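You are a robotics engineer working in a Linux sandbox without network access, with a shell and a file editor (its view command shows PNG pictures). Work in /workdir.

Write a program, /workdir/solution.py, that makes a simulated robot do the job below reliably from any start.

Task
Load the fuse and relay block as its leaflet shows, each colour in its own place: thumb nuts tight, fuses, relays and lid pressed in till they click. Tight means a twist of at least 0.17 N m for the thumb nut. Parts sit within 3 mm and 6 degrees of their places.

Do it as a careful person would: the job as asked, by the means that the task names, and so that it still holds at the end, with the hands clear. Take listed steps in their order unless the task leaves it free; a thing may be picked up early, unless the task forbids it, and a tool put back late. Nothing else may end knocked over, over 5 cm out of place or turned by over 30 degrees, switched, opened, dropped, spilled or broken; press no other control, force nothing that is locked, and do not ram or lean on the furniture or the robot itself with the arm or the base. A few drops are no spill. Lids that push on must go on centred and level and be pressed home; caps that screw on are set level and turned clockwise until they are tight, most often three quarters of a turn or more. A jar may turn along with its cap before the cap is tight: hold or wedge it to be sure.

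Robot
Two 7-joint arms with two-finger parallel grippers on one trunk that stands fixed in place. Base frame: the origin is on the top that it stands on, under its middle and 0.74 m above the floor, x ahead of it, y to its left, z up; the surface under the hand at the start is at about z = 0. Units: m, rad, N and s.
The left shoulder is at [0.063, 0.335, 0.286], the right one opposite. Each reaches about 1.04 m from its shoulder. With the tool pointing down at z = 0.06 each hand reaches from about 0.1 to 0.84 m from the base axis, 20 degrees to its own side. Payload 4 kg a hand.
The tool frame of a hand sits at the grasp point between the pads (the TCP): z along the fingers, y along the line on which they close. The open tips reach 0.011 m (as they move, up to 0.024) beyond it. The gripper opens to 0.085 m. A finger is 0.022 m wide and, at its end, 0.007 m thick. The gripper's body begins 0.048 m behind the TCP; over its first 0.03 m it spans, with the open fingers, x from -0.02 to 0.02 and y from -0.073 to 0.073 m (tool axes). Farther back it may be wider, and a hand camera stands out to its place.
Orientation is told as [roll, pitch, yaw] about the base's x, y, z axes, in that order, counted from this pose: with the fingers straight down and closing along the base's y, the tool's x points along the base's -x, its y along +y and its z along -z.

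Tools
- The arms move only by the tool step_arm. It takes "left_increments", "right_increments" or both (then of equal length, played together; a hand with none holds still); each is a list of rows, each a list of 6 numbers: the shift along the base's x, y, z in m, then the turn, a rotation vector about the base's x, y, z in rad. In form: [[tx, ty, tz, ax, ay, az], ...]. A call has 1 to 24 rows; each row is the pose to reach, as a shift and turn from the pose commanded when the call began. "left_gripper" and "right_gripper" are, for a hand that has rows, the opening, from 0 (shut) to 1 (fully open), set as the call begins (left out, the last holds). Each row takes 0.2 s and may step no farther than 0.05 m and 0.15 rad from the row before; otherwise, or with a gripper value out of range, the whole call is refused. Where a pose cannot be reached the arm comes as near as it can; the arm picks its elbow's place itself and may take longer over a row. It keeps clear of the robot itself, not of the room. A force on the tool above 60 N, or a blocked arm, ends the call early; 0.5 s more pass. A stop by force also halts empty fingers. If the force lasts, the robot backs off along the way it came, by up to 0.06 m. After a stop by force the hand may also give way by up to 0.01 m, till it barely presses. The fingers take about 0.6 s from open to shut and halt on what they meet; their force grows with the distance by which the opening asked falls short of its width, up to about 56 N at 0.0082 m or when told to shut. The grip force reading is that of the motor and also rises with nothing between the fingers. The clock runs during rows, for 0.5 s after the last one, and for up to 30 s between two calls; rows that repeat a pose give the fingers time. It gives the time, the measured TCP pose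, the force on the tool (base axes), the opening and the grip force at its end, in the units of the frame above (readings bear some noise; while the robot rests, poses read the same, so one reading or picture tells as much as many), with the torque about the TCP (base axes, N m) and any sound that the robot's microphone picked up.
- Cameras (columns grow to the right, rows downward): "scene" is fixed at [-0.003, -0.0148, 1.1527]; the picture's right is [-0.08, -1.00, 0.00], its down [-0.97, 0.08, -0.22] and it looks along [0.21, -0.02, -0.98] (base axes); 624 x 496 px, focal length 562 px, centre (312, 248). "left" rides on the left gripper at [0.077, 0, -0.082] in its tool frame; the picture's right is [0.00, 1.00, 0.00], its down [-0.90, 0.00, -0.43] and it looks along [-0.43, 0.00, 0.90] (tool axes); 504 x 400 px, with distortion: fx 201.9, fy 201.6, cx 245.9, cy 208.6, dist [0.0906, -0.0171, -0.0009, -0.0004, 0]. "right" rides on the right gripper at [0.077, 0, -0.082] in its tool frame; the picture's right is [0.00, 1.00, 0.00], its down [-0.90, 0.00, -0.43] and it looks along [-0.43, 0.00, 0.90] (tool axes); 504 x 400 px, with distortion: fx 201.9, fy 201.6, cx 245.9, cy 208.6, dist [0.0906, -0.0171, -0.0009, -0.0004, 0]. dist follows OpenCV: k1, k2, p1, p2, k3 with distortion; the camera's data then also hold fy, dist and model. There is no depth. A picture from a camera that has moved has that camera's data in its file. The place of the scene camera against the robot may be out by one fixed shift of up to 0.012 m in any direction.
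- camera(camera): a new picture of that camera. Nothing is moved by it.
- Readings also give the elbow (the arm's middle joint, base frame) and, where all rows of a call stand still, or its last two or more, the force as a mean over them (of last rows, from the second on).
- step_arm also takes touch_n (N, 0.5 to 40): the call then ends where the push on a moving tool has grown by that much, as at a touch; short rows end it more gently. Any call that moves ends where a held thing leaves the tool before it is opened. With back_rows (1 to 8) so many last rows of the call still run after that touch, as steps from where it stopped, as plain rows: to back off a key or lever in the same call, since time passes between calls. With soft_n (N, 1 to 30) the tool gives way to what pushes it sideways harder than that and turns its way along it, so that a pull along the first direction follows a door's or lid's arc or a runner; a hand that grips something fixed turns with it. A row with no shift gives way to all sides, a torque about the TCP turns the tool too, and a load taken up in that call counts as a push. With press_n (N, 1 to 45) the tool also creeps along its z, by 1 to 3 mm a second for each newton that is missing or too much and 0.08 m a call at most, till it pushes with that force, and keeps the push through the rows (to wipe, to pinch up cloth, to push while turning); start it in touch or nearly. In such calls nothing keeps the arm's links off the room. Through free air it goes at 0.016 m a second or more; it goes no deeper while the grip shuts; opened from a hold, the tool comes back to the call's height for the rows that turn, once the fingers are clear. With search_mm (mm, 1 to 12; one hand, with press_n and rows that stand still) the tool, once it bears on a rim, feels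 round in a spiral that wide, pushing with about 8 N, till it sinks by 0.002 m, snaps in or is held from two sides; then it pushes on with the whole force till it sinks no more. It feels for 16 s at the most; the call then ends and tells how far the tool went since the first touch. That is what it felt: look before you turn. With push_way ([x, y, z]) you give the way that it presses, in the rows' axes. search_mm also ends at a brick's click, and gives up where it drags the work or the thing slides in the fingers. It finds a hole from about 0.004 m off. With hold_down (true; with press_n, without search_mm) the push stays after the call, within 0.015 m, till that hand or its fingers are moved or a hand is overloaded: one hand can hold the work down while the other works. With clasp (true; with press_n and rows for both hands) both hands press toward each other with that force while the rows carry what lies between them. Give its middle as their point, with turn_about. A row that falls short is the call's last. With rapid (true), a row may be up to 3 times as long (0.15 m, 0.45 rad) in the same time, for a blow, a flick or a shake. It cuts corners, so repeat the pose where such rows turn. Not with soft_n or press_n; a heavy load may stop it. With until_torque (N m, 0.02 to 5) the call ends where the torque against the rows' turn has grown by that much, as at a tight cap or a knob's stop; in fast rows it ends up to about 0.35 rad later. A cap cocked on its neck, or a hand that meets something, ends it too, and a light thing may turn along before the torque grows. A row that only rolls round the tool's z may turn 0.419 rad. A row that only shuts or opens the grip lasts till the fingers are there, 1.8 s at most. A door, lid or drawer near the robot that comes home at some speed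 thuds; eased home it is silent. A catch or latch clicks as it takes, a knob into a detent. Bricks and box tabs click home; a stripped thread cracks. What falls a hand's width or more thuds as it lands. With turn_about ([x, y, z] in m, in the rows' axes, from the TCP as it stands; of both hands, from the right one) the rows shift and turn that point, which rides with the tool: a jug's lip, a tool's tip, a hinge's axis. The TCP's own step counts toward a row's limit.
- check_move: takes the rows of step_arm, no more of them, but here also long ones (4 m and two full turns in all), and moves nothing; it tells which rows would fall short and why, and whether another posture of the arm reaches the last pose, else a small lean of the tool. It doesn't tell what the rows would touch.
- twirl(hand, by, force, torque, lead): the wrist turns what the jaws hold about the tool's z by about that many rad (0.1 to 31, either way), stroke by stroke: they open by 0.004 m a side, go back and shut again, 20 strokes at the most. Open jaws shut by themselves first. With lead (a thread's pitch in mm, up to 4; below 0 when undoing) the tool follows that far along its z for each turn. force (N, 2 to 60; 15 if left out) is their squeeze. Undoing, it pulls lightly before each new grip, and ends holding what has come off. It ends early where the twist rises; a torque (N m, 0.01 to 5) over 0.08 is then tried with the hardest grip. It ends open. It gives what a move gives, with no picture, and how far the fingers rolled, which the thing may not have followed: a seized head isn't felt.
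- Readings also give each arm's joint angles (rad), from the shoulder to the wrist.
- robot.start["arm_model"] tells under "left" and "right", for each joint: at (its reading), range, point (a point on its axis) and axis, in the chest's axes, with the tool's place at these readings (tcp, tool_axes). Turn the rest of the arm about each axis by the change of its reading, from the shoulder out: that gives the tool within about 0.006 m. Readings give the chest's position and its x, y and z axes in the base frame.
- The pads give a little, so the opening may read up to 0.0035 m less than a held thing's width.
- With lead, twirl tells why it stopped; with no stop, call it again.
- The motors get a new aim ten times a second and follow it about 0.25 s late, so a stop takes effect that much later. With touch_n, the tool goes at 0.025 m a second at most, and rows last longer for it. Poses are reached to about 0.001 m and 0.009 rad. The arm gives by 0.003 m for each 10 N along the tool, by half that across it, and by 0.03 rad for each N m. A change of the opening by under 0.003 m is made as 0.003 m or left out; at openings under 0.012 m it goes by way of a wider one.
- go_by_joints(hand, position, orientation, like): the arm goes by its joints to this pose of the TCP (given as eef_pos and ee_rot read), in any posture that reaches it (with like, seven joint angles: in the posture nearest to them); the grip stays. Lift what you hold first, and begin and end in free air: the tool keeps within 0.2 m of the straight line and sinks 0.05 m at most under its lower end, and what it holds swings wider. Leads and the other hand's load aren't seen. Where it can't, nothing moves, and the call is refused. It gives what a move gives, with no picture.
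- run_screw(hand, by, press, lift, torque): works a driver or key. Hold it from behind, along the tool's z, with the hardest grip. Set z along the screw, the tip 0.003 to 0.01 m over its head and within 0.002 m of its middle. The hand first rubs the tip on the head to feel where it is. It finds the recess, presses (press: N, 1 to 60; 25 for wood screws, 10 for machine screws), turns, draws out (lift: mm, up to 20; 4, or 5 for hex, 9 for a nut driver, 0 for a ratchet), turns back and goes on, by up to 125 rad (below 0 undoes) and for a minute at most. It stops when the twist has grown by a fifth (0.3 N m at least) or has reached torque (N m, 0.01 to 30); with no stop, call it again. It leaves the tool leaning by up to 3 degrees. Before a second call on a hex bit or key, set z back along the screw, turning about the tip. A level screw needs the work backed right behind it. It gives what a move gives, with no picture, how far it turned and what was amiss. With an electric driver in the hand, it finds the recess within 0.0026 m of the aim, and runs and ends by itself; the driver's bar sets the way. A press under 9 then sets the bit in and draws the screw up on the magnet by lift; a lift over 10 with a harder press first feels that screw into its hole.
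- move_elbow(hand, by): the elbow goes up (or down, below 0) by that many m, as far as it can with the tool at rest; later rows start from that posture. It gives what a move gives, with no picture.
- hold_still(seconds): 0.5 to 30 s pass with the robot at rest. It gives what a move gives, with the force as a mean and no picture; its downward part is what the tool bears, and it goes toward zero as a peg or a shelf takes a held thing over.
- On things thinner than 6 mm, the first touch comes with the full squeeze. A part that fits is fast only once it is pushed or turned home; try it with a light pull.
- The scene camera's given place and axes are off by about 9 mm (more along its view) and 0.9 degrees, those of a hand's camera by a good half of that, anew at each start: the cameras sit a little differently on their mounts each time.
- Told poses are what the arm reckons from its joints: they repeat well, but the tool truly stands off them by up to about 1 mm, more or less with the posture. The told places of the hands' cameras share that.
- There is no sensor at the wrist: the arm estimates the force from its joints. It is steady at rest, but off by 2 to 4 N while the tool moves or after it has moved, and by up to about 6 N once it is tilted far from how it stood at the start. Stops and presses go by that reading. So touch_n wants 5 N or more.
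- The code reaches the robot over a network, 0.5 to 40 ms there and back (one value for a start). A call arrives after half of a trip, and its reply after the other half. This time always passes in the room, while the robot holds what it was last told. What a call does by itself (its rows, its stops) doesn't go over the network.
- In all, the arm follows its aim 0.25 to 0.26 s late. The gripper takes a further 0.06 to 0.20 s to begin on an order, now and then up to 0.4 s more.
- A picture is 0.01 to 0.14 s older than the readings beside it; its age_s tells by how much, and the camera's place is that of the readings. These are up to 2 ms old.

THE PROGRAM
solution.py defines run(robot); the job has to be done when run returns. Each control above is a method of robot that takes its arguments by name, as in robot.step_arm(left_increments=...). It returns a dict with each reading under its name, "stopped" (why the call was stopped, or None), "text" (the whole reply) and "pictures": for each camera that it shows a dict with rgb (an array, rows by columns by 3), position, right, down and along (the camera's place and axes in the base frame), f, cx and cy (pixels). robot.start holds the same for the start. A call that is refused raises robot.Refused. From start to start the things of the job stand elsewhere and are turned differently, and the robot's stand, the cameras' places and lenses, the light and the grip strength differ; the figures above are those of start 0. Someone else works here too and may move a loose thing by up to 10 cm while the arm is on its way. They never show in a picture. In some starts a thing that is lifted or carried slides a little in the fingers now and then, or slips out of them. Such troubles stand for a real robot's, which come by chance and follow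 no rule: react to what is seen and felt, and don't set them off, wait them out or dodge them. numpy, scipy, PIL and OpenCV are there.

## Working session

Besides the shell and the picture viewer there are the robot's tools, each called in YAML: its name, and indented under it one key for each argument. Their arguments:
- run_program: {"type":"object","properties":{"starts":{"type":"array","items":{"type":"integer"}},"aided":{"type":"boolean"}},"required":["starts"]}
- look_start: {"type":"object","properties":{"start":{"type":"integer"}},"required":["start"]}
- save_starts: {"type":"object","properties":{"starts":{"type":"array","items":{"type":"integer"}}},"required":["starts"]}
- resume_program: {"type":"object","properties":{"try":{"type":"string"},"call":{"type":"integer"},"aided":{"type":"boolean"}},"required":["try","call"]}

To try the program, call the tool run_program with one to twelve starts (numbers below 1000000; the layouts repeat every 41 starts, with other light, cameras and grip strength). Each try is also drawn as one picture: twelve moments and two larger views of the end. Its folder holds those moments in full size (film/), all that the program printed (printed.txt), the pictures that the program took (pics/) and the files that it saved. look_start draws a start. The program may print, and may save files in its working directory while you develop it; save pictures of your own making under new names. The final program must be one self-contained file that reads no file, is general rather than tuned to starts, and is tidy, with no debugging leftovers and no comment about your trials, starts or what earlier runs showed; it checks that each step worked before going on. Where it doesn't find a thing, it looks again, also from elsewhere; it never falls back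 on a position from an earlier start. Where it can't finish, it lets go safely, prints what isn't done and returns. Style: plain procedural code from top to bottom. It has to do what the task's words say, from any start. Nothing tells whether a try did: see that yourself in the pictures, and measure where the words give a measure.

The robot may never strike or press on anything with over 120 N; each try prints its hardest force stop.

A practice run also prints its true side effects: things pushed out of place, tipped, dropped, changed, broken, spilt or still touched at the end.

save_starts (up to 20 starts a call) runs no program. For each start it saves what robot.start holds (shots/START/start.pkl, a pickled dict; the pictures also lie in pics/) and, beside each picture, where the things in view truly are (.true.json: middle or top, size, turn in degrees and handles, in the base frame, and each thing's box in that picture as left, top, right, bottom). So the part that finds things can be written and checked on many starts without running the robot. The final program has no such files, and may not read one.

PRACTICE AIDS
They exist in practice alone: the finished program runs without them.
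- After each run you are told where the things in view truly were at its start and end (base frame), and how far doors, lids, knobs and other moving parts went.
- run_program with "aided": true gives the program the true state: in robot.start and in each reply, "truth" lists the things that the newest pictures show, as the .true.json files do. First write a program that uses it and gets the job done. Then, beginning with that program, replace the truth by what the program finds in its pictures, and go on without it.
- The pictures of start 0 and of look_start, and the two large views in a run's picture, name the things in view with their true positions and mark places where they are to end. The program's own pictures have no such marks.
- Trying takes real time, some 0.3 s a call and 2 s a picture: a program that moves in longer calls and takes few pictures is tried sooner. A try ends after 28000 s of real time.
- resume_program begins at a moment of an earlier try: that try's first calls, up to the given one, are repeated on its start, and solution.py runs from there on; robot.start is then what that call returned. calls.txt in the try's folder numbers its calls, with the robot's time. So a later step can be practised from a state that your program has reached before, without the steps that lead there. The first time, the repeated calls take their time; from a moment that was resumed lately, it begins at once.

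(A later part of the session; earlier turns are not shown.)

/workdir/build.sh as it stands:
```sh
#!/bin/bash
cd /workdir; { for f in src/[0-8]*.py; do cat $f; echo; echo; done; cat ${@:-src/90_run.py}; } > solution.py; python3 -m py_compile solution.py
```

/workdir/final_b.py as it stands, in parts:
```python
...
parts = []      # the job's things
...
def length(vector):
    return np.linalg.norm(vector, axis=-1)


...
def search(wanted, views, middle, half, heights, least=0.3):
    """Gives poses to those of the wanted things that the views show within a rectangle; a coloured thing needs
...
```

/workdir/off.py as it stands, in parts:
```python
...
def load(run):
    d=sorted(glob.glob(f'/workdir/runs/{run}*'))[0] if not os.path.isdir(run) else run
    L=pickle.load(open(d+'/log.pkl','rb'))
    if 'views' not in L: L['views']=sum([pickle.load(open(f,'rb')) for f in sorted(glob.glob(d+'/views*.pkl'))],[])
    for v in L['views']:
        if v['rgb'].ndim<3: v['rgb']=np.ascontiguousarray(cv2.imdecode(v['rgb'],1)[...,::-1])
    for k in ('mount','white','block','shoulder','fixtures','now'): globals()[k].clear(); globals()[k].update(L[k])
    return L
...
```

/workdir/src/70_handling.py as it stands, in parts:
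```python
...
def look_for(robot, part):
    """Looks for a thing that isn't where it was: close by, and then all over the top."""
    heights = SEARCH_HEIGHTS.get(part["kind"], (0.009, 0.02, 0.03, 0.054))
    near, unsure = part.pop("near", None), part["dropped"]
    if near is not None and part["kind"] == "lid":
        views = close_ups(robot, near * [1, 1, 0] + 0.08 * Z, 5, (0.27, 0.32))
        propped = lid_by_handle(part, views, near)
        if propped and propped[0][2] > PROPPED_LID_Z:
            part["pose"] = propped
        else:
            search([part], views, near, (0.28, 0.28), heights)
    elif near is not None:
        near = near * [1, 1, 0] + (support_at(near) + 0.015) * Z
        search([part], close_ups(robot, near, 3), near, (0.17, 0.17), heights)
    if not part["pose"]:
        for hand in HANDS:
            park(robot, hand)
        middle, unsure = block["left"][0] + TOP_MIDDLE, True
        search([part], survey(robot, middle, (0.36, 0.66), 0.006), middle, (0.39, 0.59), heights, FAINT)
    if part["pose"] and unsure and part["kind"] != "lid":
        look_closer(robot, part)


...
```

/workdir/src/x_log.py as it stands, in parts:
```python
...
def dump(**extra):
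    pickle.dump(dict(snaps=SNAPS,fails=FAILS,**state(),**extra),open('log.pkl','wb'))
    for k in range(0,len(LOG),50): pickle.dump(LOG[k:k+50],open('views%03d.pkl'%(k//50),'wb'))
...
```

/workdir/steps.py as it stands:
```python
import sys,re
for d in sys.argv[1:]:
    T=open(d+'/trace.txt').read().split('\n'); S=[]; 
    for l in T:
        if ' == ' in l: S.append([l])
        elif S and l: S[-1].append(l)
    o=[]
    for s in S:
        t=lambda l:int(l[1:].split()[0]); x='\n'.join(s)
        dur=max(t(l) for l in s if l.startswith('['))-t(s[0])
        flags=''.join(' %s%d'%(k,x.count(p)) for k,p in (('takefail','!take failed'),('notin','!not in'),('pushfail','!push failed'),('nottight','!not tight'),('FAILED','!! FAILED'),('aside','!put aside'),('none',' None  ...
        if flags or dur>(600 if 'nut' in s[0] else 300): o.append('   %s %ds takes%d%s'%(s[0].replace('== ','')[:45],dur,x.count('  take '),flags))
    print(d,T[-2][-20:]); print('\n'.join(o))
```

```bash
cd /workdir; python3 steps.py runs/050_* | cut -c1-150; grep -H "LEANT\|Traceback\|FAILED" runs/050_*/trace.txt | cut -c1-220
```

```text
runs/050_start300  c2094] cpu 259.1972
   [387 c218] red thumb nut [52.4, 77.0] 1307s takes39 notin37 FAILED1 aside37 none1
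   [1694 c1037] red thumb nut [52.4, 26.0] 289s takes3 notin2 aside2
runs/050_start305  c2366] cpu 498.3685
   [481 c169] red thumb nut [52.4, 26.0] 1315s takes5 takefail2 none7
   [1798 c885] green fuse [-5.0, 101.0] 520s takes3 none1
   [3464 c1872] purple relay [49.0, -89.7] 219s takes4 takefail1
runs/050_start310 c8006] cpu 1250.2731
   [708 c311] red thumb nut [52.4, 26.0] 1841s takes5 takefail1 none15
   [2784 c1516] red fuse [-5.0, 45.0] 558s takes3 none4
   [3507 c1951] red fuse [-51.0, 101.0] 3315s takes0 FAILED1 none41
   [6969 c4278] blue fuse [-51.0, 17.0] 576s takes3 none4
   [8265 c5088] black relay [-49.0, -89.7] 1041s takes3 none10
   [9309 c5780] grey lid [0.0, 0.0] 3397s takes19 pushfail40 FAILED1 none21
runs/050_start320  c3513] cpu 691.9034
   [282 c158] red thumb nut [52.4, 77.0] 465s takes4 notin1 aside1
   [749 c336] red thumb nut [52.4, 26.0] 1769s takes5 takefail2 none12
   [2520 c1340] green fuse [-5.0, 101.0] 326s takes3 none3
   [3030 c1653] red fuse [-5.0, 45.0] 552s takes4 none10
   [3630 c1992] red fuse [-51.0, 101.0] 1003s takes8 takefail1 none1
   [4634 c2606] green fuse [-51.0, 73.0] 598s takes2 none5
runs/050_start300/trace.txt:[1694 c1037] !! FAILED
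runs/050_start310/trace.txt:[6822 c4196] !! FAILED
runs/050_start310/trace.txt:[12706 c8006] !! FAILED
```

```bash
cd /workdir && ./build.sh && cp solution.py final_b.py; grep -n "TESTDROP" runs/050_*/trace.txt | sed 's/runs.050_start//; s/.trace.txt//' | cut -c1-120; echo; sed -n '/== red thumb nut \[52.4, 77/,$p' runs/050_start300/trace.txt | head -42 | cut -c1-200
```

```text
300:26:[250 c141]   !TESTDROP orange main fuse on green fuse loose [389.4, -290.0, 23.1]
300:43:[417 c235]   !TESTDROP red thumb nut on orange main fuse seated [378.8, 209.5, 84.3]
300:379:[2005 c1117]   !TESTDROP green fuse on red thumb nut seated [386.8, 184.7, 89.9]
300:399:[2143 c1207]   !TESTDROP blue fuse on purple relay loose [446.3, 63.3, 30.9]
300:431:[2408 c1347]   !TESTDROP yellow fuse on black relay loose [343.0, -334.0, 29.6]
300:452:[2577 c1447]   !TESTDROP red fuse on yellow fuse loose [450.3, -340.0, 17.2]
300:472:[2737 c1541]   !TESTDROP green fuse on purple relay loose [445.6, 67.4, 32.1]
300:492:[2909 c1642]   !TESTDROP yellow fuse on black relay loose [331.9, -331.1, 32.2]
300:512:[3070 c1741]   !TESTDROP blue fuse on purple relay loose [448.3, 69.1, 30.7]
305:42:[514 c186]   !TESTDROP red thumb nut on red thumb nut seated [379.5, 84.4, 98.0]
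305:90:[1832 c903]   !TESTDROP green fuse on red thumb nut seated [376.9, 79.2, 87.4]
305:118:[2352 c1220]   !TESTDROP blue fuse on red fuse loose [309.3, -448.7, 18.9]
305:150:[2564 c1353]   !TESTDROP yellow fuse on red fuse loose [308.8, -450.5, 20.7]
305:169:[2710 c1441]   !TESTDROP red fuse on black relay loose [451.9, -70.3, 29.8]
305:213:[3090 c1648]   !TESTDROP yellow fuse on purple relay loose [350.3, -140.1, 29.8]
305:245:[3324 c1787]   !TESTDROP black relay on black relay loose [473.0, -74.4, 37.4]
305:273:[3541 c1918]   !TESTDROP purple relay on black relay loose [472.6, -69.6, 39.2]
305:304:[3779 c2058]   !TESTDROP teal relay on black relay loose [468.1, -78.1, 40.0]
305:326:[3947 c2156]   !TESTDROP teal relay on red thumb nut seated [374.1, 78.6, 96.9]
305:346:[4122 c2261]   !TESTDROP black relay on red fuse seated [313.8, 69.0, 75.8]
310:25:[241 c138]   !TESTDROP orange main fuse on red thumb nut loose [207.2, 185.8, 35.4]
310:43:[387 c229]   !TESTDROP red thumb nut on black relay loose [482.5, -108.4, 39.7]
310:67:[740 c327]   !TESTDROP red thumb nut on red thumb nut seated [380.6, 136.8, 94.7]
310:126:[2636 c1429]   !TESTDROP blue fuse on green fuse loose [214.2, -175.0, 18.0]
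310:147:[2824 c1535]   !TESTDROP red fuse on red thumb nut seated [370.4, 148.2, 91.3]
310:173:[3378 c1870]   !TESTDROP yellow fuse on purple relay loose [147.3, -124.6, 30.4]
310:273:[7007 c4297]   !TESTDROP blue fuse on red thumb nut seated [381.3, 82.5, 88.0]
310:298:[7574 c4670]   !TESTDROP black relay on teal relay loose [320.4, -122.2, 39.9]
310:319:[7728 c4764]   !TESTDROP purple relay on green fuse seated [319.2, 181.5, 73.2]
310:337:[7849 c4838]   !TESTDROP purple relay on teal relay loose [320.0, -112.8, 37.2]
310:357:[8005 c4937]   !TESTDROP teal relay on yellow fuse seated [257.1, 110.8, 73.4]
310:372:[8127 c5006]   !TESTDROP teal relay on black relay loose [609.5, -194.0, 39.8]
310:393:[8307 c5106]   !TESTDROP black relay on yellow fuse seated [275.7, 125.3, 77.2]
320:37:[306 c173]   !TESTDROP red thumb nut on orange main fuse seated [378.9, 110.3, 84.6]
320:70:[782 c354]   !TESTDROP red thumb nut on red thumb nut seated [383.9, 134.4, 96.7]
320:124:[2554 c1358]   !TESTDROP green fuse on red thumb nut seated [373.0, 87.3, 87.5]
320:143:[2888 c1565]   !TESTDROP blue fuse on yellow fuse loose [611.8, -350.3, 16.7]
320:170:[3058 c1668]   !TESTDROP red fuse on blue fuse seated [329.6, 154.2, 71.0]
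320:192:[3292 c1796]   !TESTDROP red fuse on blue fuse seated [320.4, 153.0, 71.0]
320:350:[5462 c3138]   !TESTDROP purple relay on teal relay loose [122.9, 33.6, 37.5]
320:388:[5733 c3305]   !TESTDROP teal relay on black relay loose [210.6, -98.9, 37.2]
320:408:[5901 c3406]   !TESTDROP black relay on green fuse seated [270.8, 138.9, 74.8]

[387 c218] == red thumb nut [52.4, 77.0]
[387 c218]   take left stage [247.3, 452.1, 12.5] up[0.0, 0.0, 1.0] v4.4 w25 gap8 tilt15
[399 c224]     refit [0.2, 1.1, 0.0] 0.0deg fill 0.68 true-bel [-0.5, -0.2, 0.5] tilt 0 yaw -106.0
[417 c235]   !TESTDROP red thumb nut on orange main fuse seated [378.8, 209.5, 84.3]
[417 c235]   !lost red thumb nut [382.5, 206.2, 164.0] True
[418 c236]     set down True [454.2, 239.9, 12.5] None
[533 c306]   looked for red thumb nut None None None
[573 c318]   closer [257.7, 292.5, 12.5] up[0.0, 0.0, 1.0] true-bel [124.3, -78.5, 65.5] tilt 0 yaw -170.0
[573 c318]   take right stage [257.7, 292.5, 12.5] up[0.0, 0.0, 1.0] v3.9 w25 gap8 tilt0
[582 c321]     refit [0.8, -0.1, 0.0] 0.0deg fill 0.57 true-bel [123.6, -78.4, 65.5] tilt 0 yaw -170.0
[602 c333]     refit [2.1, 0.2, 0.0] 0.0deg fill 0.67 true-bel [-74.6, 13.9, 65.5] tilt 0 yaw -170.0
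[602 c333]     set down True [454.4, 199.9, 12.5] [2.1, 0.2, 0.0]
[602 c333]   take left direct [456.6, 200.1, 12.5] up[0.0, 0.0, 1.0] v2.3 w25 gap8 tilt0
[617 c340]     refit [-0.3, 1.1, 0.0] 0.0deg fill 0.67 true-bel [-74.3, 12.8, 65.5] tilt 0 yaw -170.0
[631 c348]     held: seen [0, 0, 0] 0mrad true-bel [5.2, -22.8, -35.2] tilt 0 yaw -170.0
[634 c349]       step p [376.1, 236.3, 114.4] F [-3.1, -0.4, 5.8] w 24.3 | stopped in row 10 (left hand): TOUCH
[634 c349]   !not in [-0.1, -0.1, 17.7]
[635 c351]   !put aside
[643 c357]     refit [-0.2, -1.2, 0.0] 0.0deg fill 0.69 true-bel [-72.0, -24.6, 65.5] tilt 0 yaw -170.0
[643 c357]     set down True [454.2, 239.9, 12.5] [-0.2, -1.2, 0.0]
[643 c357]   take left direct [454.0, 238.6, 12.5] up[0.0, 0.0, 1.0] v2.3 w25 gap8 tilt0
[645 c360]     refit [-0.1, 0.1, 0.0] 0.0deg fill 0.70 true-bel [-71.9, -24.8, 65.5] tilt 0 yaw -170.0
[654 c367]     held: seen [0, 0, 0] 0mrad true-bel [5.8, -22.6, -35.1] tilt 0 yaw -170.0
[656 c368]       step p [376.9, 236.2, 114.5] F [-1.4, 0.2, 1.5] w 24.0 | stopped in row 10 (left hand): TOUCH
[656 c368]   !not in [0.6, -0.5, 18.1]
[657 c369]   !put aside
[666 c375]     refit [0.2, -1.0, 0.0] 0.0deg fill 0.66 true-bel [-72.4, -24.8, 65.5] tilt 0 yaw -170.0
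[666 c375]     set down True [454.2, 239.9, 12.5] [0.2, -1.0, 0.0]
[666 c375]   take left direct [454.4, 238.8, 12.5] up[0.0, 0.0, 1.0] v2.3 w25 gap8 tilt0
[670 c378]     refit [-0.0, 0.4, 0.0] 0.0deg fill 0.67 true-bel [-72.3, -25.2, 65.5] tilt 0 yaw -170.0
[680 c385]     held: seen [0, 0, 0] 0mrad true-bel [5.6, -22.5, -35.6] tilt 0 yaw -170.0
[682 c386]       step p [376.8, 237.0, 114.2] F [-1.9, -1.2, 2.8] w 24.0 | stopped in row 10 (left hand): TOUCH
[682 c386]   !not in [0.2, 0.6, 16.9]
[684 c387]   !put aside
[695 c393]     refit [0.1, -1.3, 0.0] 0.0deg fill 0.68 true-bel [-72.3, -24.6, 65.5] tilt 0 yaw -170.0
[695 c393]     set down True [454.2, 239.9, 12.5] [0.1, -1.3, 0.0]
[695 c393]   take left direct [454.3, 238.6, 12.5] up[0.0, 0.0, 1.0] v2.3 w25 gap8 tilt0
[697 c396]     refit [-0.6, 0.3, 0.0] 0.0deg fill 0.70 true-bel [-71.7, -24.8, 65.5] tilt 0 yaw -170.0
[710 c403]     held: seen [0, 0, 0] 0mrad true-bel [5.5, -23.1, -35.7] tilt 0 yaw -170.0
[712 c404]       step p [376.8, 236.5, 114.4] F [-2.3, -1.2, 1.6] w 24.3 | stopped in row 10 (left hand): TOUCH
[712 c404]   !not in [0.0, -0.3, 17.8]
[713 c405]   !put aside
```

```bash
cd /workdir && sed -n '170,300p' runs/050_start320/trace.txt | grep -v "short \|elbow" | cut -c1-170 | head -95
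```

```text
[3058 c1668]   !TESTDROP red fuse on blue fuse seated [329.6, 154.2, 71.0]
[3058 c1668]   !lost red fuse [324.2, 154.1, 151.3] True
[3059 c1669]     set down True [531.2, -381.7, 4.5] None
[3095 c1690]   !lost red fuse [320.7, 145.2, 60.5] False
[3095 c1690]   closer None None
[3095 c1690]   looked for red fuse None None None
[3118 c1701]   closer [308.9, -86.1, 10.8] up[0.95, 0.15, -0.26] true-bel [-0.9, -0.9, -3.8] tilt 98 yaw -158.0
[3159 c1723]   !lost red fuse [334.5, 141.1, 63.3] False
[3159 c1723]   closer None None
[3159 c1723]   looked for red fuse None None None
[3159 c1723]   !nudge red fuse [308.9, -86.1, 10.8] up[0.95, 0.15, -0.26] ('left', [279.9, -85.7, 37.4], [0.08, 0.29, -0.96], [61.8, -16.6, 0.0])
[3176 c1728]     unwind right [-0.0, 0.37, 1.16, 1.53, -0.34, 1.46, 0.38] [-0.83, 0.23, -0.02, 1.44, 0.0, 1.46, -0.0]
[3192 c1736]   !lost red fuse [371.0, -102.5, 10.9] True
[3219 c1756]   !lost red fuse [331.8, 142.3, 59.0] False
[3219 c1756]   closer None None
[3219 c1756]   looked for red fuse None None None
[3251 c1775]   closer [308.5, -86.9, 4.5] up[1.0, 0.0, 0.0] true-bel [-0.5, -0.1, 2.5] tilt 98 yaw -158.0
[3251 c1775]   looked for red fuse [308.5, -86.9, 4.5] up[1.0, 0.0, 0.0] None true-bel [-0.5, -0.1, 2.5] tilt 98 yaw -158.0
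[3251 c1775]   take right stage [308.5, -86.9, 4.5] up[1.0, 0.0, 0.0] v-4.2 w34 gap8 tilt15
[3267 c1780]     unwind left [-0.07, 0.32, 1.01, 1.54, -0.27, 1.43, 0.3] [-0.82, 0.24, -0.01, 1.44, -0.0, 1.46, 0.0]
[3272 c1785]     refit [0.1, 3.7, 0.0] 0.3deg fill 0.75 true-bel [-0.6, -3.7, 2.5] tilt 98 yaw -158.0
[3288 c1793]       step p [325.1, 161.6, 101.5] F [-0.6, 0.5, 3.8] w 34.4 | stopped in row 14 (right hand): TOUCH
[3292 c1796]   !TESTDROP red fuse on blue fuse seated [320.4, 153.0, 71.0]
[3292 c1796]   !lost red fuse [324.4, 161.1, 161.3] True
[3293 c1797]     set down True [177.3, 301.5, 4.5] None
[3332 c1819]   closer [387.2, 221.9, 4.5] up[1.0, 0.0, 0.0] true-bel [-2.2, 1.1, 0.5] tilt 90 yaw 53.0
[3332 c1819]   looked for red fuse [387.2, 221.9, 4.5] up[1.0, 0.0, 0.0] None true-bel [-2.2, 1.1, 0.5] tilt 90 yaw 53.0
[3371 c1841]   !lost red fuse [320.6, 144.9, 61.1] False
[3371 c1841]   closer None None
[3371 c1841]   looked for red fuse None None None
[3371 c1841]   take right stage [387.2, 221.9, 4.5] up[1.0, 0.0, 0.0] v2.3 w29 gap8 tilt0
[3384 c1846]     refit [-0.5, 1.1, 0.0] 1.0deg fill 0.86 true-bel [-1.7, 0.0, 0.5] tilt 90 yaw 53.0
[3403 c1858]     refit [-0.5, -0.2, 0.0] 1.5deg fill 0.88 true-bel [-0.5, 1.4, 0.5] tilt 90 yaw -90.0
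[3403 c1858]     set down True [256.9, 260.8, 4.5] [-0.5, -0.2, 0.0]
[3540 c1938]   !lost red fuse [333.0, 142.6, 59.0] False
[3540 c1938]   closer None None
[3540 c1938]   looked for red fuse None None None
[3540 c1938]   take left direct [256.5, 260.6, 4.5] up[1.0, 0.0, 0.0] v0.2 w29 gap8 tilt60
[3550 c1943]     refit [0.1, 1.0, 0.0] 2.1deg fill 0.94 true-bel [-0.5, 0.4, 0.5] tilt 90 yaw -90.0
[3563 c1950]     held: seen [0, 0, 0] 0mrad true-bel [0.1, 0.4, 0.9] tilt 0 yaw -90.0
[3570 c1953]     in [0.1, -0.3, -0.3]
[3577 c1959]       step p [320.5, 104.9, 87.6] F [-1.4, 0.1, 1.1] w 0.0 | stopped in row 10 (left hand): TOUCH
[3582 c1961]     push from 5.4 to -0.1 F [-1.7, 1.2, 22.1] drift [-0.3, 0.0] 0.006
[3585 c1964] == yellow fuse [-5.0, 17.0]
[3585 c1964]   take right direct [613.8, -341.1, 4.5] up[1.0, 0.0, 0.0] v0.2 w29 gap8 tilt60
[3594 c1969]     refit [0.5, 0.8, 0.0] 1.3deg fill 0.92 true-bel [-0.3, -0.7, 0.5] tilt 90 yaw 63.0
[3607 c1976]     held: seen [0, 0, 0] 0mrad true-bel [-0.2, 0.6, 0.6] tilt 0 yaw 90.0
[3613 c1978]       step p [321.1, 95.3, 76.5] F [-1.2, -0.4, 3.6] w 29.1 | stopped in row 15 (right hand): TOUCH
[3614 c1979]     in [-0.1, 0.4, 0.2]
[3622 c1986]       step p [321.2, 76.9, 87.8] F [-1.1, -0.4, 2.3] w 0.0 | stopped in row 11 (right hand): TOUCH
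[3627 c1988]     push from 5.6 to 0.1 F [-0.8, -1.6, 23.5] drift [-0.8, -0.2] 0.003
[3630 c1992] == red fuse [-51.0, 101.0]
[3742 c2069]   closer [321.0, 145.9, 59.0] up[0.0, 1.0, 0.0] true-bel [12.0, -1.9, 0.0] tilt 90 yaw -94.0
[3742 c2069]   looked for red fuse [321.0, 145.9, 59.0] up[0.0, 1.0, 0.0] None true-bel [12.0, -1.9, 0.0] tilt 90 yaw -94.0
[3742 c2069]   take left stage [321.0, 145.9, 59.0] up[0.0, 1.0, 0.0] v-2.6 w34 gap8 tilt30
[3755 c2074]     refit [-0.9, -0.9, 0.0] 6.3deg fill 0.20 true-bel [12.8, -1.1, 0.0] tilt 90 yaw -94.0
[3755 c2074]     refit [12.0, -1.6, 0.0] 180.0deg fill 0.36 true-bel [0.0, -0.3, 0.0] tilt 90 yaw -94.0
[3762 c2079]   !lost red fuse [318.6, 126.7, 114.3] True
[3763 c2080]   !take failed
[3846 c2143]   looked for red fuse None None None
[3953 c2211]   closer [312.0, 118.0, 59.0] up[0.0, 1.0, 0.0] true-bel [11.0, 0.0, 0.0] tilt 90 yaw 91.0
[3953 c2211]   looked for red fuse [312.0, 118.0, 59.0] up[0.0, 1.0, 0.0] None true-bel [11.0, 0.0, 0.0] tilt 90 yaw 91.0
[3953 c2211]   take left stage [312.0, 118.0, 59.0] up[0.0, 1.0, 0.0] v0.6 w9 gap8 tilt0
[3972 c2217]     refit [-2.7, -1.6, 0.0] 6.9deg fill 0.75 true-bel [13.7, 1.6, 0.0] tilt 90 yaw 91.0
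[3987 c2227]   !lost red fuse [456.6, 219.0, 14.5] False
[3987 c2227]     set down True [456.6, 219.0, 14.5] None
[4012 c2246]   closer [469.1, 225.8, 14.5] up[0.0, 1.0, 0.0] true-bel [-0.1, -0.8, 0.5] tilt 90 yaw 116.0
[4012 c2246]   looked for red fuse [469.1, 225.8, 14.5] up[0.0, 1.0, 0.0] None true-bel [-0.1, -0.8, 0.5] tilt 90 yaw 116.0
[4012 c2246]   take left stage [469.1, 225.8, 14.5] up[0.0, 1.0, 0.0] v0.9 w9 gap8 tilt0
[4017 c2249]     refit [-0.8, -1.2, 0.0] 3.7deg fill 0.73 true-bel [0.7, 0.4, 0.5] tilt 90 yaw 116.0
[4037 c2260]   !lost red fuse [456.6, 219.0, 14.5] False
[4037 c2260]     set down True [456.6, 219.0, 14.5] None
[4071 c2281]   closer [456.2, 218.2, 14.5] up[0.0, 1.0, 0.0] true-bel [-0.2, -0.2, 0.5] tilt 90 yaw -60.0
[4071 c2281]   looked for red fuse [456.2, 218.2, 14.5] up[0.0, 1.0, 0.0] None true-bel [-0.2, -0.2, 0.5] tilt 90 yaw -60.0
[4071 c2281]   !nudge red fuse [456.2, 218.2, 14.5] up[0.0, 1.0, 0.0] ('left', [487.1, 218.2, 26.7], [0.0, 0.0, -1.0], [-24.0, 0.0, 0.0])
[4086 c2287]   !lost red fuse [431.5, 217.2, 15.1] True
[4110 c2305]   closer [433.6, 216.3, 14.5] up[0.0, 1.0, 0.0] true-bel [-0.6, -0.3, 0.5] tilt 90 yaw -53.0
[4110 c2305]   looked for red fuse [433.6, 216.3, 14.5] up[0.0, 1.0, 0.0] None true-bel [-0.6, -0.3, 0.5] tilt 90 yaw -53.0
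[4110 c2305]   !nudge red fuse [433.6, 216.3, 14.5] up[0.0, 1.0, 0.0] ('left', [405.4, 216.3, 26.7], [0.0, 0.0, -1.0], [39.0, 0.0, 0.0])
[4130 c2312]   !lost red fuse [472.5, 215.8, 14.6] True
[4222 c2382]     unwind right [-0.02, 0.35, 1.11, 1.53, -0.32, 1.46, 0.34] [-0.82, 0.24, -0.02, 1.44, 0.01, 1.46, -0.0]
[4244 c2394]   closer [463.2, 217.5, 14.5] up[0.0, 1.0, 0.0] true-bel [-0.2, -0.5, 0.5] tilt 90 yaw -23.0
[4244 c2394]   looked for red fuse [463.2, 217.5, 14.5] up[0.0, 1.0, 0.0] None true-bel [-0.2, -0.5, 0.5] tilt 90 yaw -23.0
[4244 c2394]   take left stage [463.2, 217.5, 14.5] up[0.0, 1.0, 0.0] v0.5 w9 gap8 tilt0
[4251 c2397]     refit [0.3, -0.0, 0.0] 0.8deg fill 0.77 true-bel [-0.5, -0.4, 0.5] tilt 90 yaw -23.0
[4265 c2405]       step p [449.5, 21.0, 44.2] F [-2.7, 0.2, 2.4] w 8.8 | stopped in row 14 (left hand): TOUCH
[4267 c2407]   !lost red fuse [454.8, 19.0, 14.5] False
[4267 c2407]     set down True [454.8, 19.0, 14.5] None
[4302 c2427]   closer [455.2, 18.1, 14.5] up[0.0, 1.0, 0.0] true-bel [-0.2, 0.9, 0.5] tilt 90 yaw 66.0
[4302 c2427]   looked for red fuse [455.2, 18.1, 14.5] up[0.0, 1.0, 0.0] None true-bel [-0.2, 0.9, 0.5] tilt 90 yaw 66.0
[4302 c2427]   !nudge red fuse [455.2, 18.1, 14.5] up[0.0, 1.0, 0.0] ('right', [455.2, 43.3, 26.7], [0.0, 0.0, -1.0], [-0.0, -39.0, 0.0])
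[4328 c2436]   !lost red fuse [454.3, -21.6, 14.4] True
[4365 c2456]   closer [447.2, -11.7, 14.5] up[0.0, 1.0, 0.0] true-bel [-0.2, -1.3, 0.5] tilt 90 yaw 62.0
[4365 c2456]   looked for red fuse [447.2, -11.7, 14.5] up[0.0, 1.0, 0.0] None true-bel [-0.2, -1.3, 0.5] tilt 90 yaw 62.0
[4365 c2456]   !nudge red fuse [447.2, -11.7, 14.5] up[0.0, 1.0, 0.0] ('left', [442.3, -30.0, 26.7], [0.0, 0.0, -1.0], [6.2, 23.2, 0.0])
```

```bash
cd /workdir && cat > mkset2.py <<'E'
import glob,pickle,re,sys,numpy as np
NAME={'fuse':'maxi fuse','relay':'plug-in relay','thumb nut':'thumb nut','main fuse':'main fuse'}
out=[]
for d in sorted(glob.glob('runs/%s_*'%sys.argv[1])):
    L=pickle.load(open(d+'/log.pkl','rb')); env={k:L[k] for k in('mount','white','block','shoulder','fixtures','now')}
    V=sum([pickle.load(open(f,'rb')) for f in sorted(glob.glob(d+'/views*.pkl'))],[])
    for l in open(d+'/trace.txt'):
        m=re.match(r'\[(\d+) c(\d+)\]\s+!TESTDROP (\w+) (.*?) on (.*) (seated|loose) (\[.*\])',l)
        if not m: continue
        t=float(m[1]); p=np.array(eval(m[7]))/1e3; vs=[v for v in V if v['time']>t][:3]
        known=[q['pose'][0] for q in vs[0]['state']['parts'] if q['pose']]
        c=[x for v in [v for v in V if v['time']>t][:6] for x in v['truth'] or [] if x['name']==NAME[m[4]] and min(np.linalg.norm(k-x['centre']) for k in known)>.006]
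        tr=min(c,key=lambda x:np.linalg.norm(p-x['centre'])) if c else None
        out.append(dict(run=d[-3:],t=t,colour=m[3],kind=m[4],on=m[5]+' '+m[6],at=p,true=tr,env=env,views=vs))
    del V
pickle.dump(out,open('sets/stack_%s.pkl'%sys.argv[1],'wb')); print(len(out))
E
python3 mkset2.py 050; cat > t81.py <<'E'
from off import *
import re
H=eval(re.search(r'SEARCH_HEIGHTS.get\(part\["kind"\], (.*)\)\n',open('src/70_handling.py').read())[1])
def cases():
  for f in sorted(glob.glob('sets/stack_*.pkl')):
    for s in pickle.load(open(f,'rb')):
        for k,x in s['env'].items(): globals()[k].clear(); globals()[k].update(x)
        vs=[dict(v,rgb=np.ascontiguousarray(cv2.imdecode(v['rgb'],1)[...,::-1])) for v in s['views']]; parts[:]=vs[0]['state']['parts']
        part=[q for q in parts if not q['pose'] and (q['kind'],q['colour'])==(s['kind'],s['colour']) and not q['done']][0]
        yield s,part,vs
if __name__=='__main__':
  t0=time.time()
  for s,part,vs in cases():
    if len(sys.argv)>1 and sys.argv[1] not in s['on']: continue
    search([part],vs,s['at']*[1,1,0],(.17,.17),H); tr=s['true']
    res='NONE'
    if part['pose']:
        e=(tr['centre']-part['pose'][0])*1e3 if tr else part['pose'][0]*1e3; tb=np.degrees(np.arccos(np.clip(part['pose'][1][2,2],-1,1)))
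        res='ok' if tr and length(e)<4.5 and abs(tb-tr['tilt'])<15 else 'err %s tilt %.0f'%(e.round(),tb)
    print(s['run'],'%5d'%s['t'],s['colour'],s['kind'],'on',s['on'],tr and (np.array(tr['centre'])*1e3).round(),tr and tr['tilt'],'->',res,flush=True)
  print(time.time()-t0)
E
python3 t81.py
```

```text
42
300   250 orange main fuse on green fuse loose [ 396. -305.   10.] 30 -> ok
300   417 red thumb nut on orange main fuse seated [382. 214.  78.] 0 -> NONE
300  2005 green fuse on red thumb nut seated [385. 184.  83.] 90 -> err [11. -3. -1.] tilt 90
300  2143 blue fuse on purple relay loose [446.  64.  27.] 90 -> ok
300  2408 yellow fuse on black relay loose [ 343. -334.   27.] 90 -> ok
300  2577 red fuse on yellow fuse loose [ 451. -340.   14.] 90 -> ok
300  2737 green fuse on purple relay loose [447.  67.  27.] 90 -> ok
300  2909 yellow fuse on black relay loose [ 332. -331.   27.] 90 -> ok
300  3070 blue fuse on purple relay loose [448.  71.  27.] 90 -> ok
305   514 red thumb nut on red thumb nut seated [379.  84.  91.] 0 -> NONE
305  1832 green fuse on red thumb nut seated [376.  79.  83.] 90 -> NONE
305  2352 blue fuse on red fuse loose [ 309. -449.   14.] 90 -> ok
305  2564 yellow fuse on red fuse loose [ 343. -460.    5.] 90 -> ok
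305  2710 red fuse on black relay loose [432. -52.   5.] 90 -> ok
305  3090 yellow fuse on purple relay loose [ 350. -141.   30.] 90 -> ok
305  3324 black relay on black relay loose [474. -71.  33.] 90 -> ok
305  3541 purple relay on black relay loose [475. -66.  33.] 90 -> ok
305  3779 teal relay on black relay loose [473. -77.  33.] 90 -> ok
305  3947 teal relay on red thumb nut seated [352.  53.  64.] 94 -> err [-1. -3.  9.] tilt 90
305  4122 black relay on red fuse seated [315.  71.  70.] 90 -> ok
310   241 orange main fuse on red thumb nut loose [203. 186.  32.] 0 -> ok
310   387 red thumb nut on black relay loose [ 483. -109.   35.] 0 -> ok
310   740 red thumb nut on red thumb nut seated None None -> NONE
310  2636 blue fuse on green fuse loose [ 219. -172.    8.] 64 -> ok
310  2824 red fuse on red thumb nut seated [371. 150.  83.] 90 -> NONE
310  3378 yellow fuse on purple relay loose [ 151. -126.   27.] 90 -> ok
310  7007 blue fuse on red thumb nut seated [381.  83.  83.] 90 -> NONE
310  7574 black relay on teal relay loose [ 324. -123.   33.] 90 -> ok
310  7728 purple relay on green fuse seated [311. 251.  11.] 90 -> ok
310  7849 purple relay on teal relay loose [ 319. -111.   33.] 90 -> ok
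310  8005 teal relay on yellow fuse seated [149.  67.  11.] 90 -> ok
310  8127 teal relay on black relay loose [ 603. -196.   33.] 90 -> ok
310  8307 black relay on yellow fuse seated [278. 122.  70.] 90 -> NONE
320   306 red thumb nut on orange main fuse seated [381. 111.  78.] 0 -> NONE
320   782 red thumb nut on red thumb nut seated [384. 135.  91.] 0 -> NONE
320  2554 green fuse on red thumb nut seated [371.  84.  83.] 90 -> NONE
320  2888 blue fuse on yellow fuse loose [ 612. -350.   14.] 90 -> ok
320  3058 red fuse on blue fuse seated [333. 144.  59.] 90 -> err [13. -1. -2.] tilt 97
320  3292 red fuse on blue fuse seated [333. 144.  59.] 90 -> err [-55. -78.  54.] tilt 90
320  5462 purple relay on teal relay loose [121.  34.  33.] 90 -> ok
320  5733 teal relay on black relay loose [208. -95.  33.] 90 -> ok
320  5901 black relay on green fuse seated [272. 140.  70.] 90 -> ok
171.4626545906067
```

```bash
cd /workdir; sed -i 's/(0.009, 0.02, 0.03, 0.054))/(0.009, 0.02, 0.03, 0.054, 0.07, 0.085, 0.098))/' src/70_handling.py && (python3 t81.py seated > v/t81.txt 2>&1 &) ; python3 - <<'E'
import glob,pickle,numpy as np
last=None
for f in sorted(glob.glob('/workdir/runs/050_start320/views*.pkl')):
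    for v in pickle.load(open(f,'rb')):
        for t in v['truth'] or []:
            if t['name']=='maxi fuse' and np.linalg.norm(np.array(t['centre'])-[.32,.133,.043])<.006 and (t['centre'][2],t['tilt'])!=last:
                last=(t['centre'][2],t['tilt']); print(round(v['time']),last)
E
sed -n '265,300p' runs/050_start320/trace.txt | grep -v "short \|elbow\|closer" | cut -c1-150 | head -22; sleep 120; cat v/t81.txt
```

```text
3036 (0.041, 0)
3767 (0.044, 5)
[4388 c2465]   !lost red fuse [453.8, 11.1, 14.9] True
[4425 c2486]   looked for red fuse [452.6, 8.1, 14.5] up[0.0, 1.0, 0.0] None true-bel [0.4, -0.1, 0.5] tilt 90 yaw 76.0
[4425 c2486]   take left stage [452.6, 8.1, 14.5] up[0.0, 1.0, 0.0] v-2.9 w34 gap8 tilt30
[4435 c2490]     refit [-0.9, -2.0, 0.0] 6.8deg fill 0.63 true-bel [1.2, 1.9, 0.5] tilt 90 yaw 76.0
[4456 c2502]     refit [0.3, 0.7, 0.0] 1.7deg fill 0.86 true-bel [0.4, -0.2, 0.5] tilt 90 yaw 149.0
[4456 c2502]     set down True [177.3, 301.5, 4.5] [0.3, 0.7, 0.0]
[4456 c2502]   take right direct [177.6, 302.2, 4.5] up[-1.0, -0.0, 0.0] v0.1 w29 gap8 tilt60
[4471 c2509]     refit [0.7, -0.6, 0.0] 0.8deg fill 0.90 true-bel [-0.3, 0.4, 0.5] tilt 90 yaw 149.0
[4481 c2516]       step p [202.0, 268.8, 116.7] F [-1.3, 1.9, 1.0] w 0.0 | stopped in row 7 (right hand): the held thing left the tool
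[4481 c2516]    !travel failed right [0.276, 0.143, 0.113] stopped in row 7 (right hand): the held thing left the tool; the commanded pose is now the 
[4481 c2516]   !lost red fuse [202.0, 268.8, 116.7] True
[4519 c2539]   looked for red fuse [214.1, 295.3, 4.5] up[1.0, 0.0, 0.0] None true-bel [-1.1, -0.3, 0.5] tilt 90 yaw -176.0
[4519 c2539]   !nudge red fuse [214.1, 295.3, 4.5] up[1.0, 0.0, 0.0] ('right', [185.5, 303.0, 27.9], [-0.29, 0.08, -0.96], [37.7, -10.1, 0.0])
[4533 c2545]   !lost red fuse [252.8, 285.3, 5.3] True
[4565 c2566]   looked for red fuse [239.9, 286.1, 4.5] up[1.0, 0.0, 0.0] None true-bel [0.1, -0.1, 0.5] tilt 90 yaw 171.0
[4565 c2566]   take right stage [239.9, 286.1, 4.5] up[1.0, 0.0, 0.0] v2.3 w29 gap8 tilt0
[4576 c2570]     refit [2.1, -2.1, 0.0] 1.3deg fill 0.85 true-bel [-2.0, 2.0, 0.5] tilt 90 yaw 171.0
[4591 c2581]     refit [-0.6, -0.2, 0.0] 0.5deg fill 0.92 true-bel [0.7, 1.5, 0.5] tilt 90 yaw 91.0
[4591 c2581]     set down True [256.9, 260.8, 4.5] [-0.6, -0.2, 0.0]
[4591 c2581]   take left direct [256.3, 260.5, 4.5] up[1.0, 0.0, 0.0] v0.2 w29 gap8 tilt60
[4604 c2587]     refit [0.8, 0.4, 0.0] 0.3deg fill 0.94 true-bel [-0.1, 1.1, 0.5] tilt 90 yaw 91.0
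[4616 c2594]     held: seen [0, 0, 0] 0mrad true-bel [-0.1, -0.2, 0.3] tilt 0 yaw 90.0
300   417 red thumb nut on orange main fuse seated [382. 214.  78.] 0 -> ok
300  2005 green fuse on red thumb nut seated [385. 184.  83.] 90 -> err [11. -3. -1.] tilt 90
305   514 red thumb nut on red thumb nut seated [379.  84.  91.] 0 -> ok
305  1832 green fuse on red thumb nut seated [376.  79.  83.] 90 -> ok
305  3947 teal relay on red thumb nut seated [352.  53.  64.] 94 -> ok
305  4122 black relay on red fuse seated [315.  71.  70.] 90 -> ok
310   740 red thumb nut on red thumb nut seated None None -> err [382. 138.  92.] tilt 0
310  2824 red fuse on red thumb nut seated [371. 150.  83.] 90 -> NONE
310  7007 blue fuse on red thumb nut seated [381.  83.  83.] 90 -> ok
310  7728 purple relay on green fuse seated [311. 251.  11.] 90 -> ok
310  8005 teal relay on yellow fuse seated [149.  67.  11.] 90 -> ok
310  8307 black relay on yellow fuse seated [278. 122.  70.] 90 -> ok
320   306 red thumb nut on orange main fuse seated [381. 111.  78.] 0 -> ok
320   782 red thumb nut on red thumb nut seated [384. 135.  91.] 0 -> ok
320  2554 green fuse on red thumb nut seated [371.  84.  83.] 90 -> ok
320  3058 red fuse on blue fuse seated [333. 144.  59.] 90 -> NONE
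320  3292 red fuse on blue fuse seated [333. 144.  59.] 90 -> err [-55. -78.  54.] tilt 90
320  5901 black relay on green fuse seated [272. 140.  70.] 90 -> ok
115.55829238891602
```

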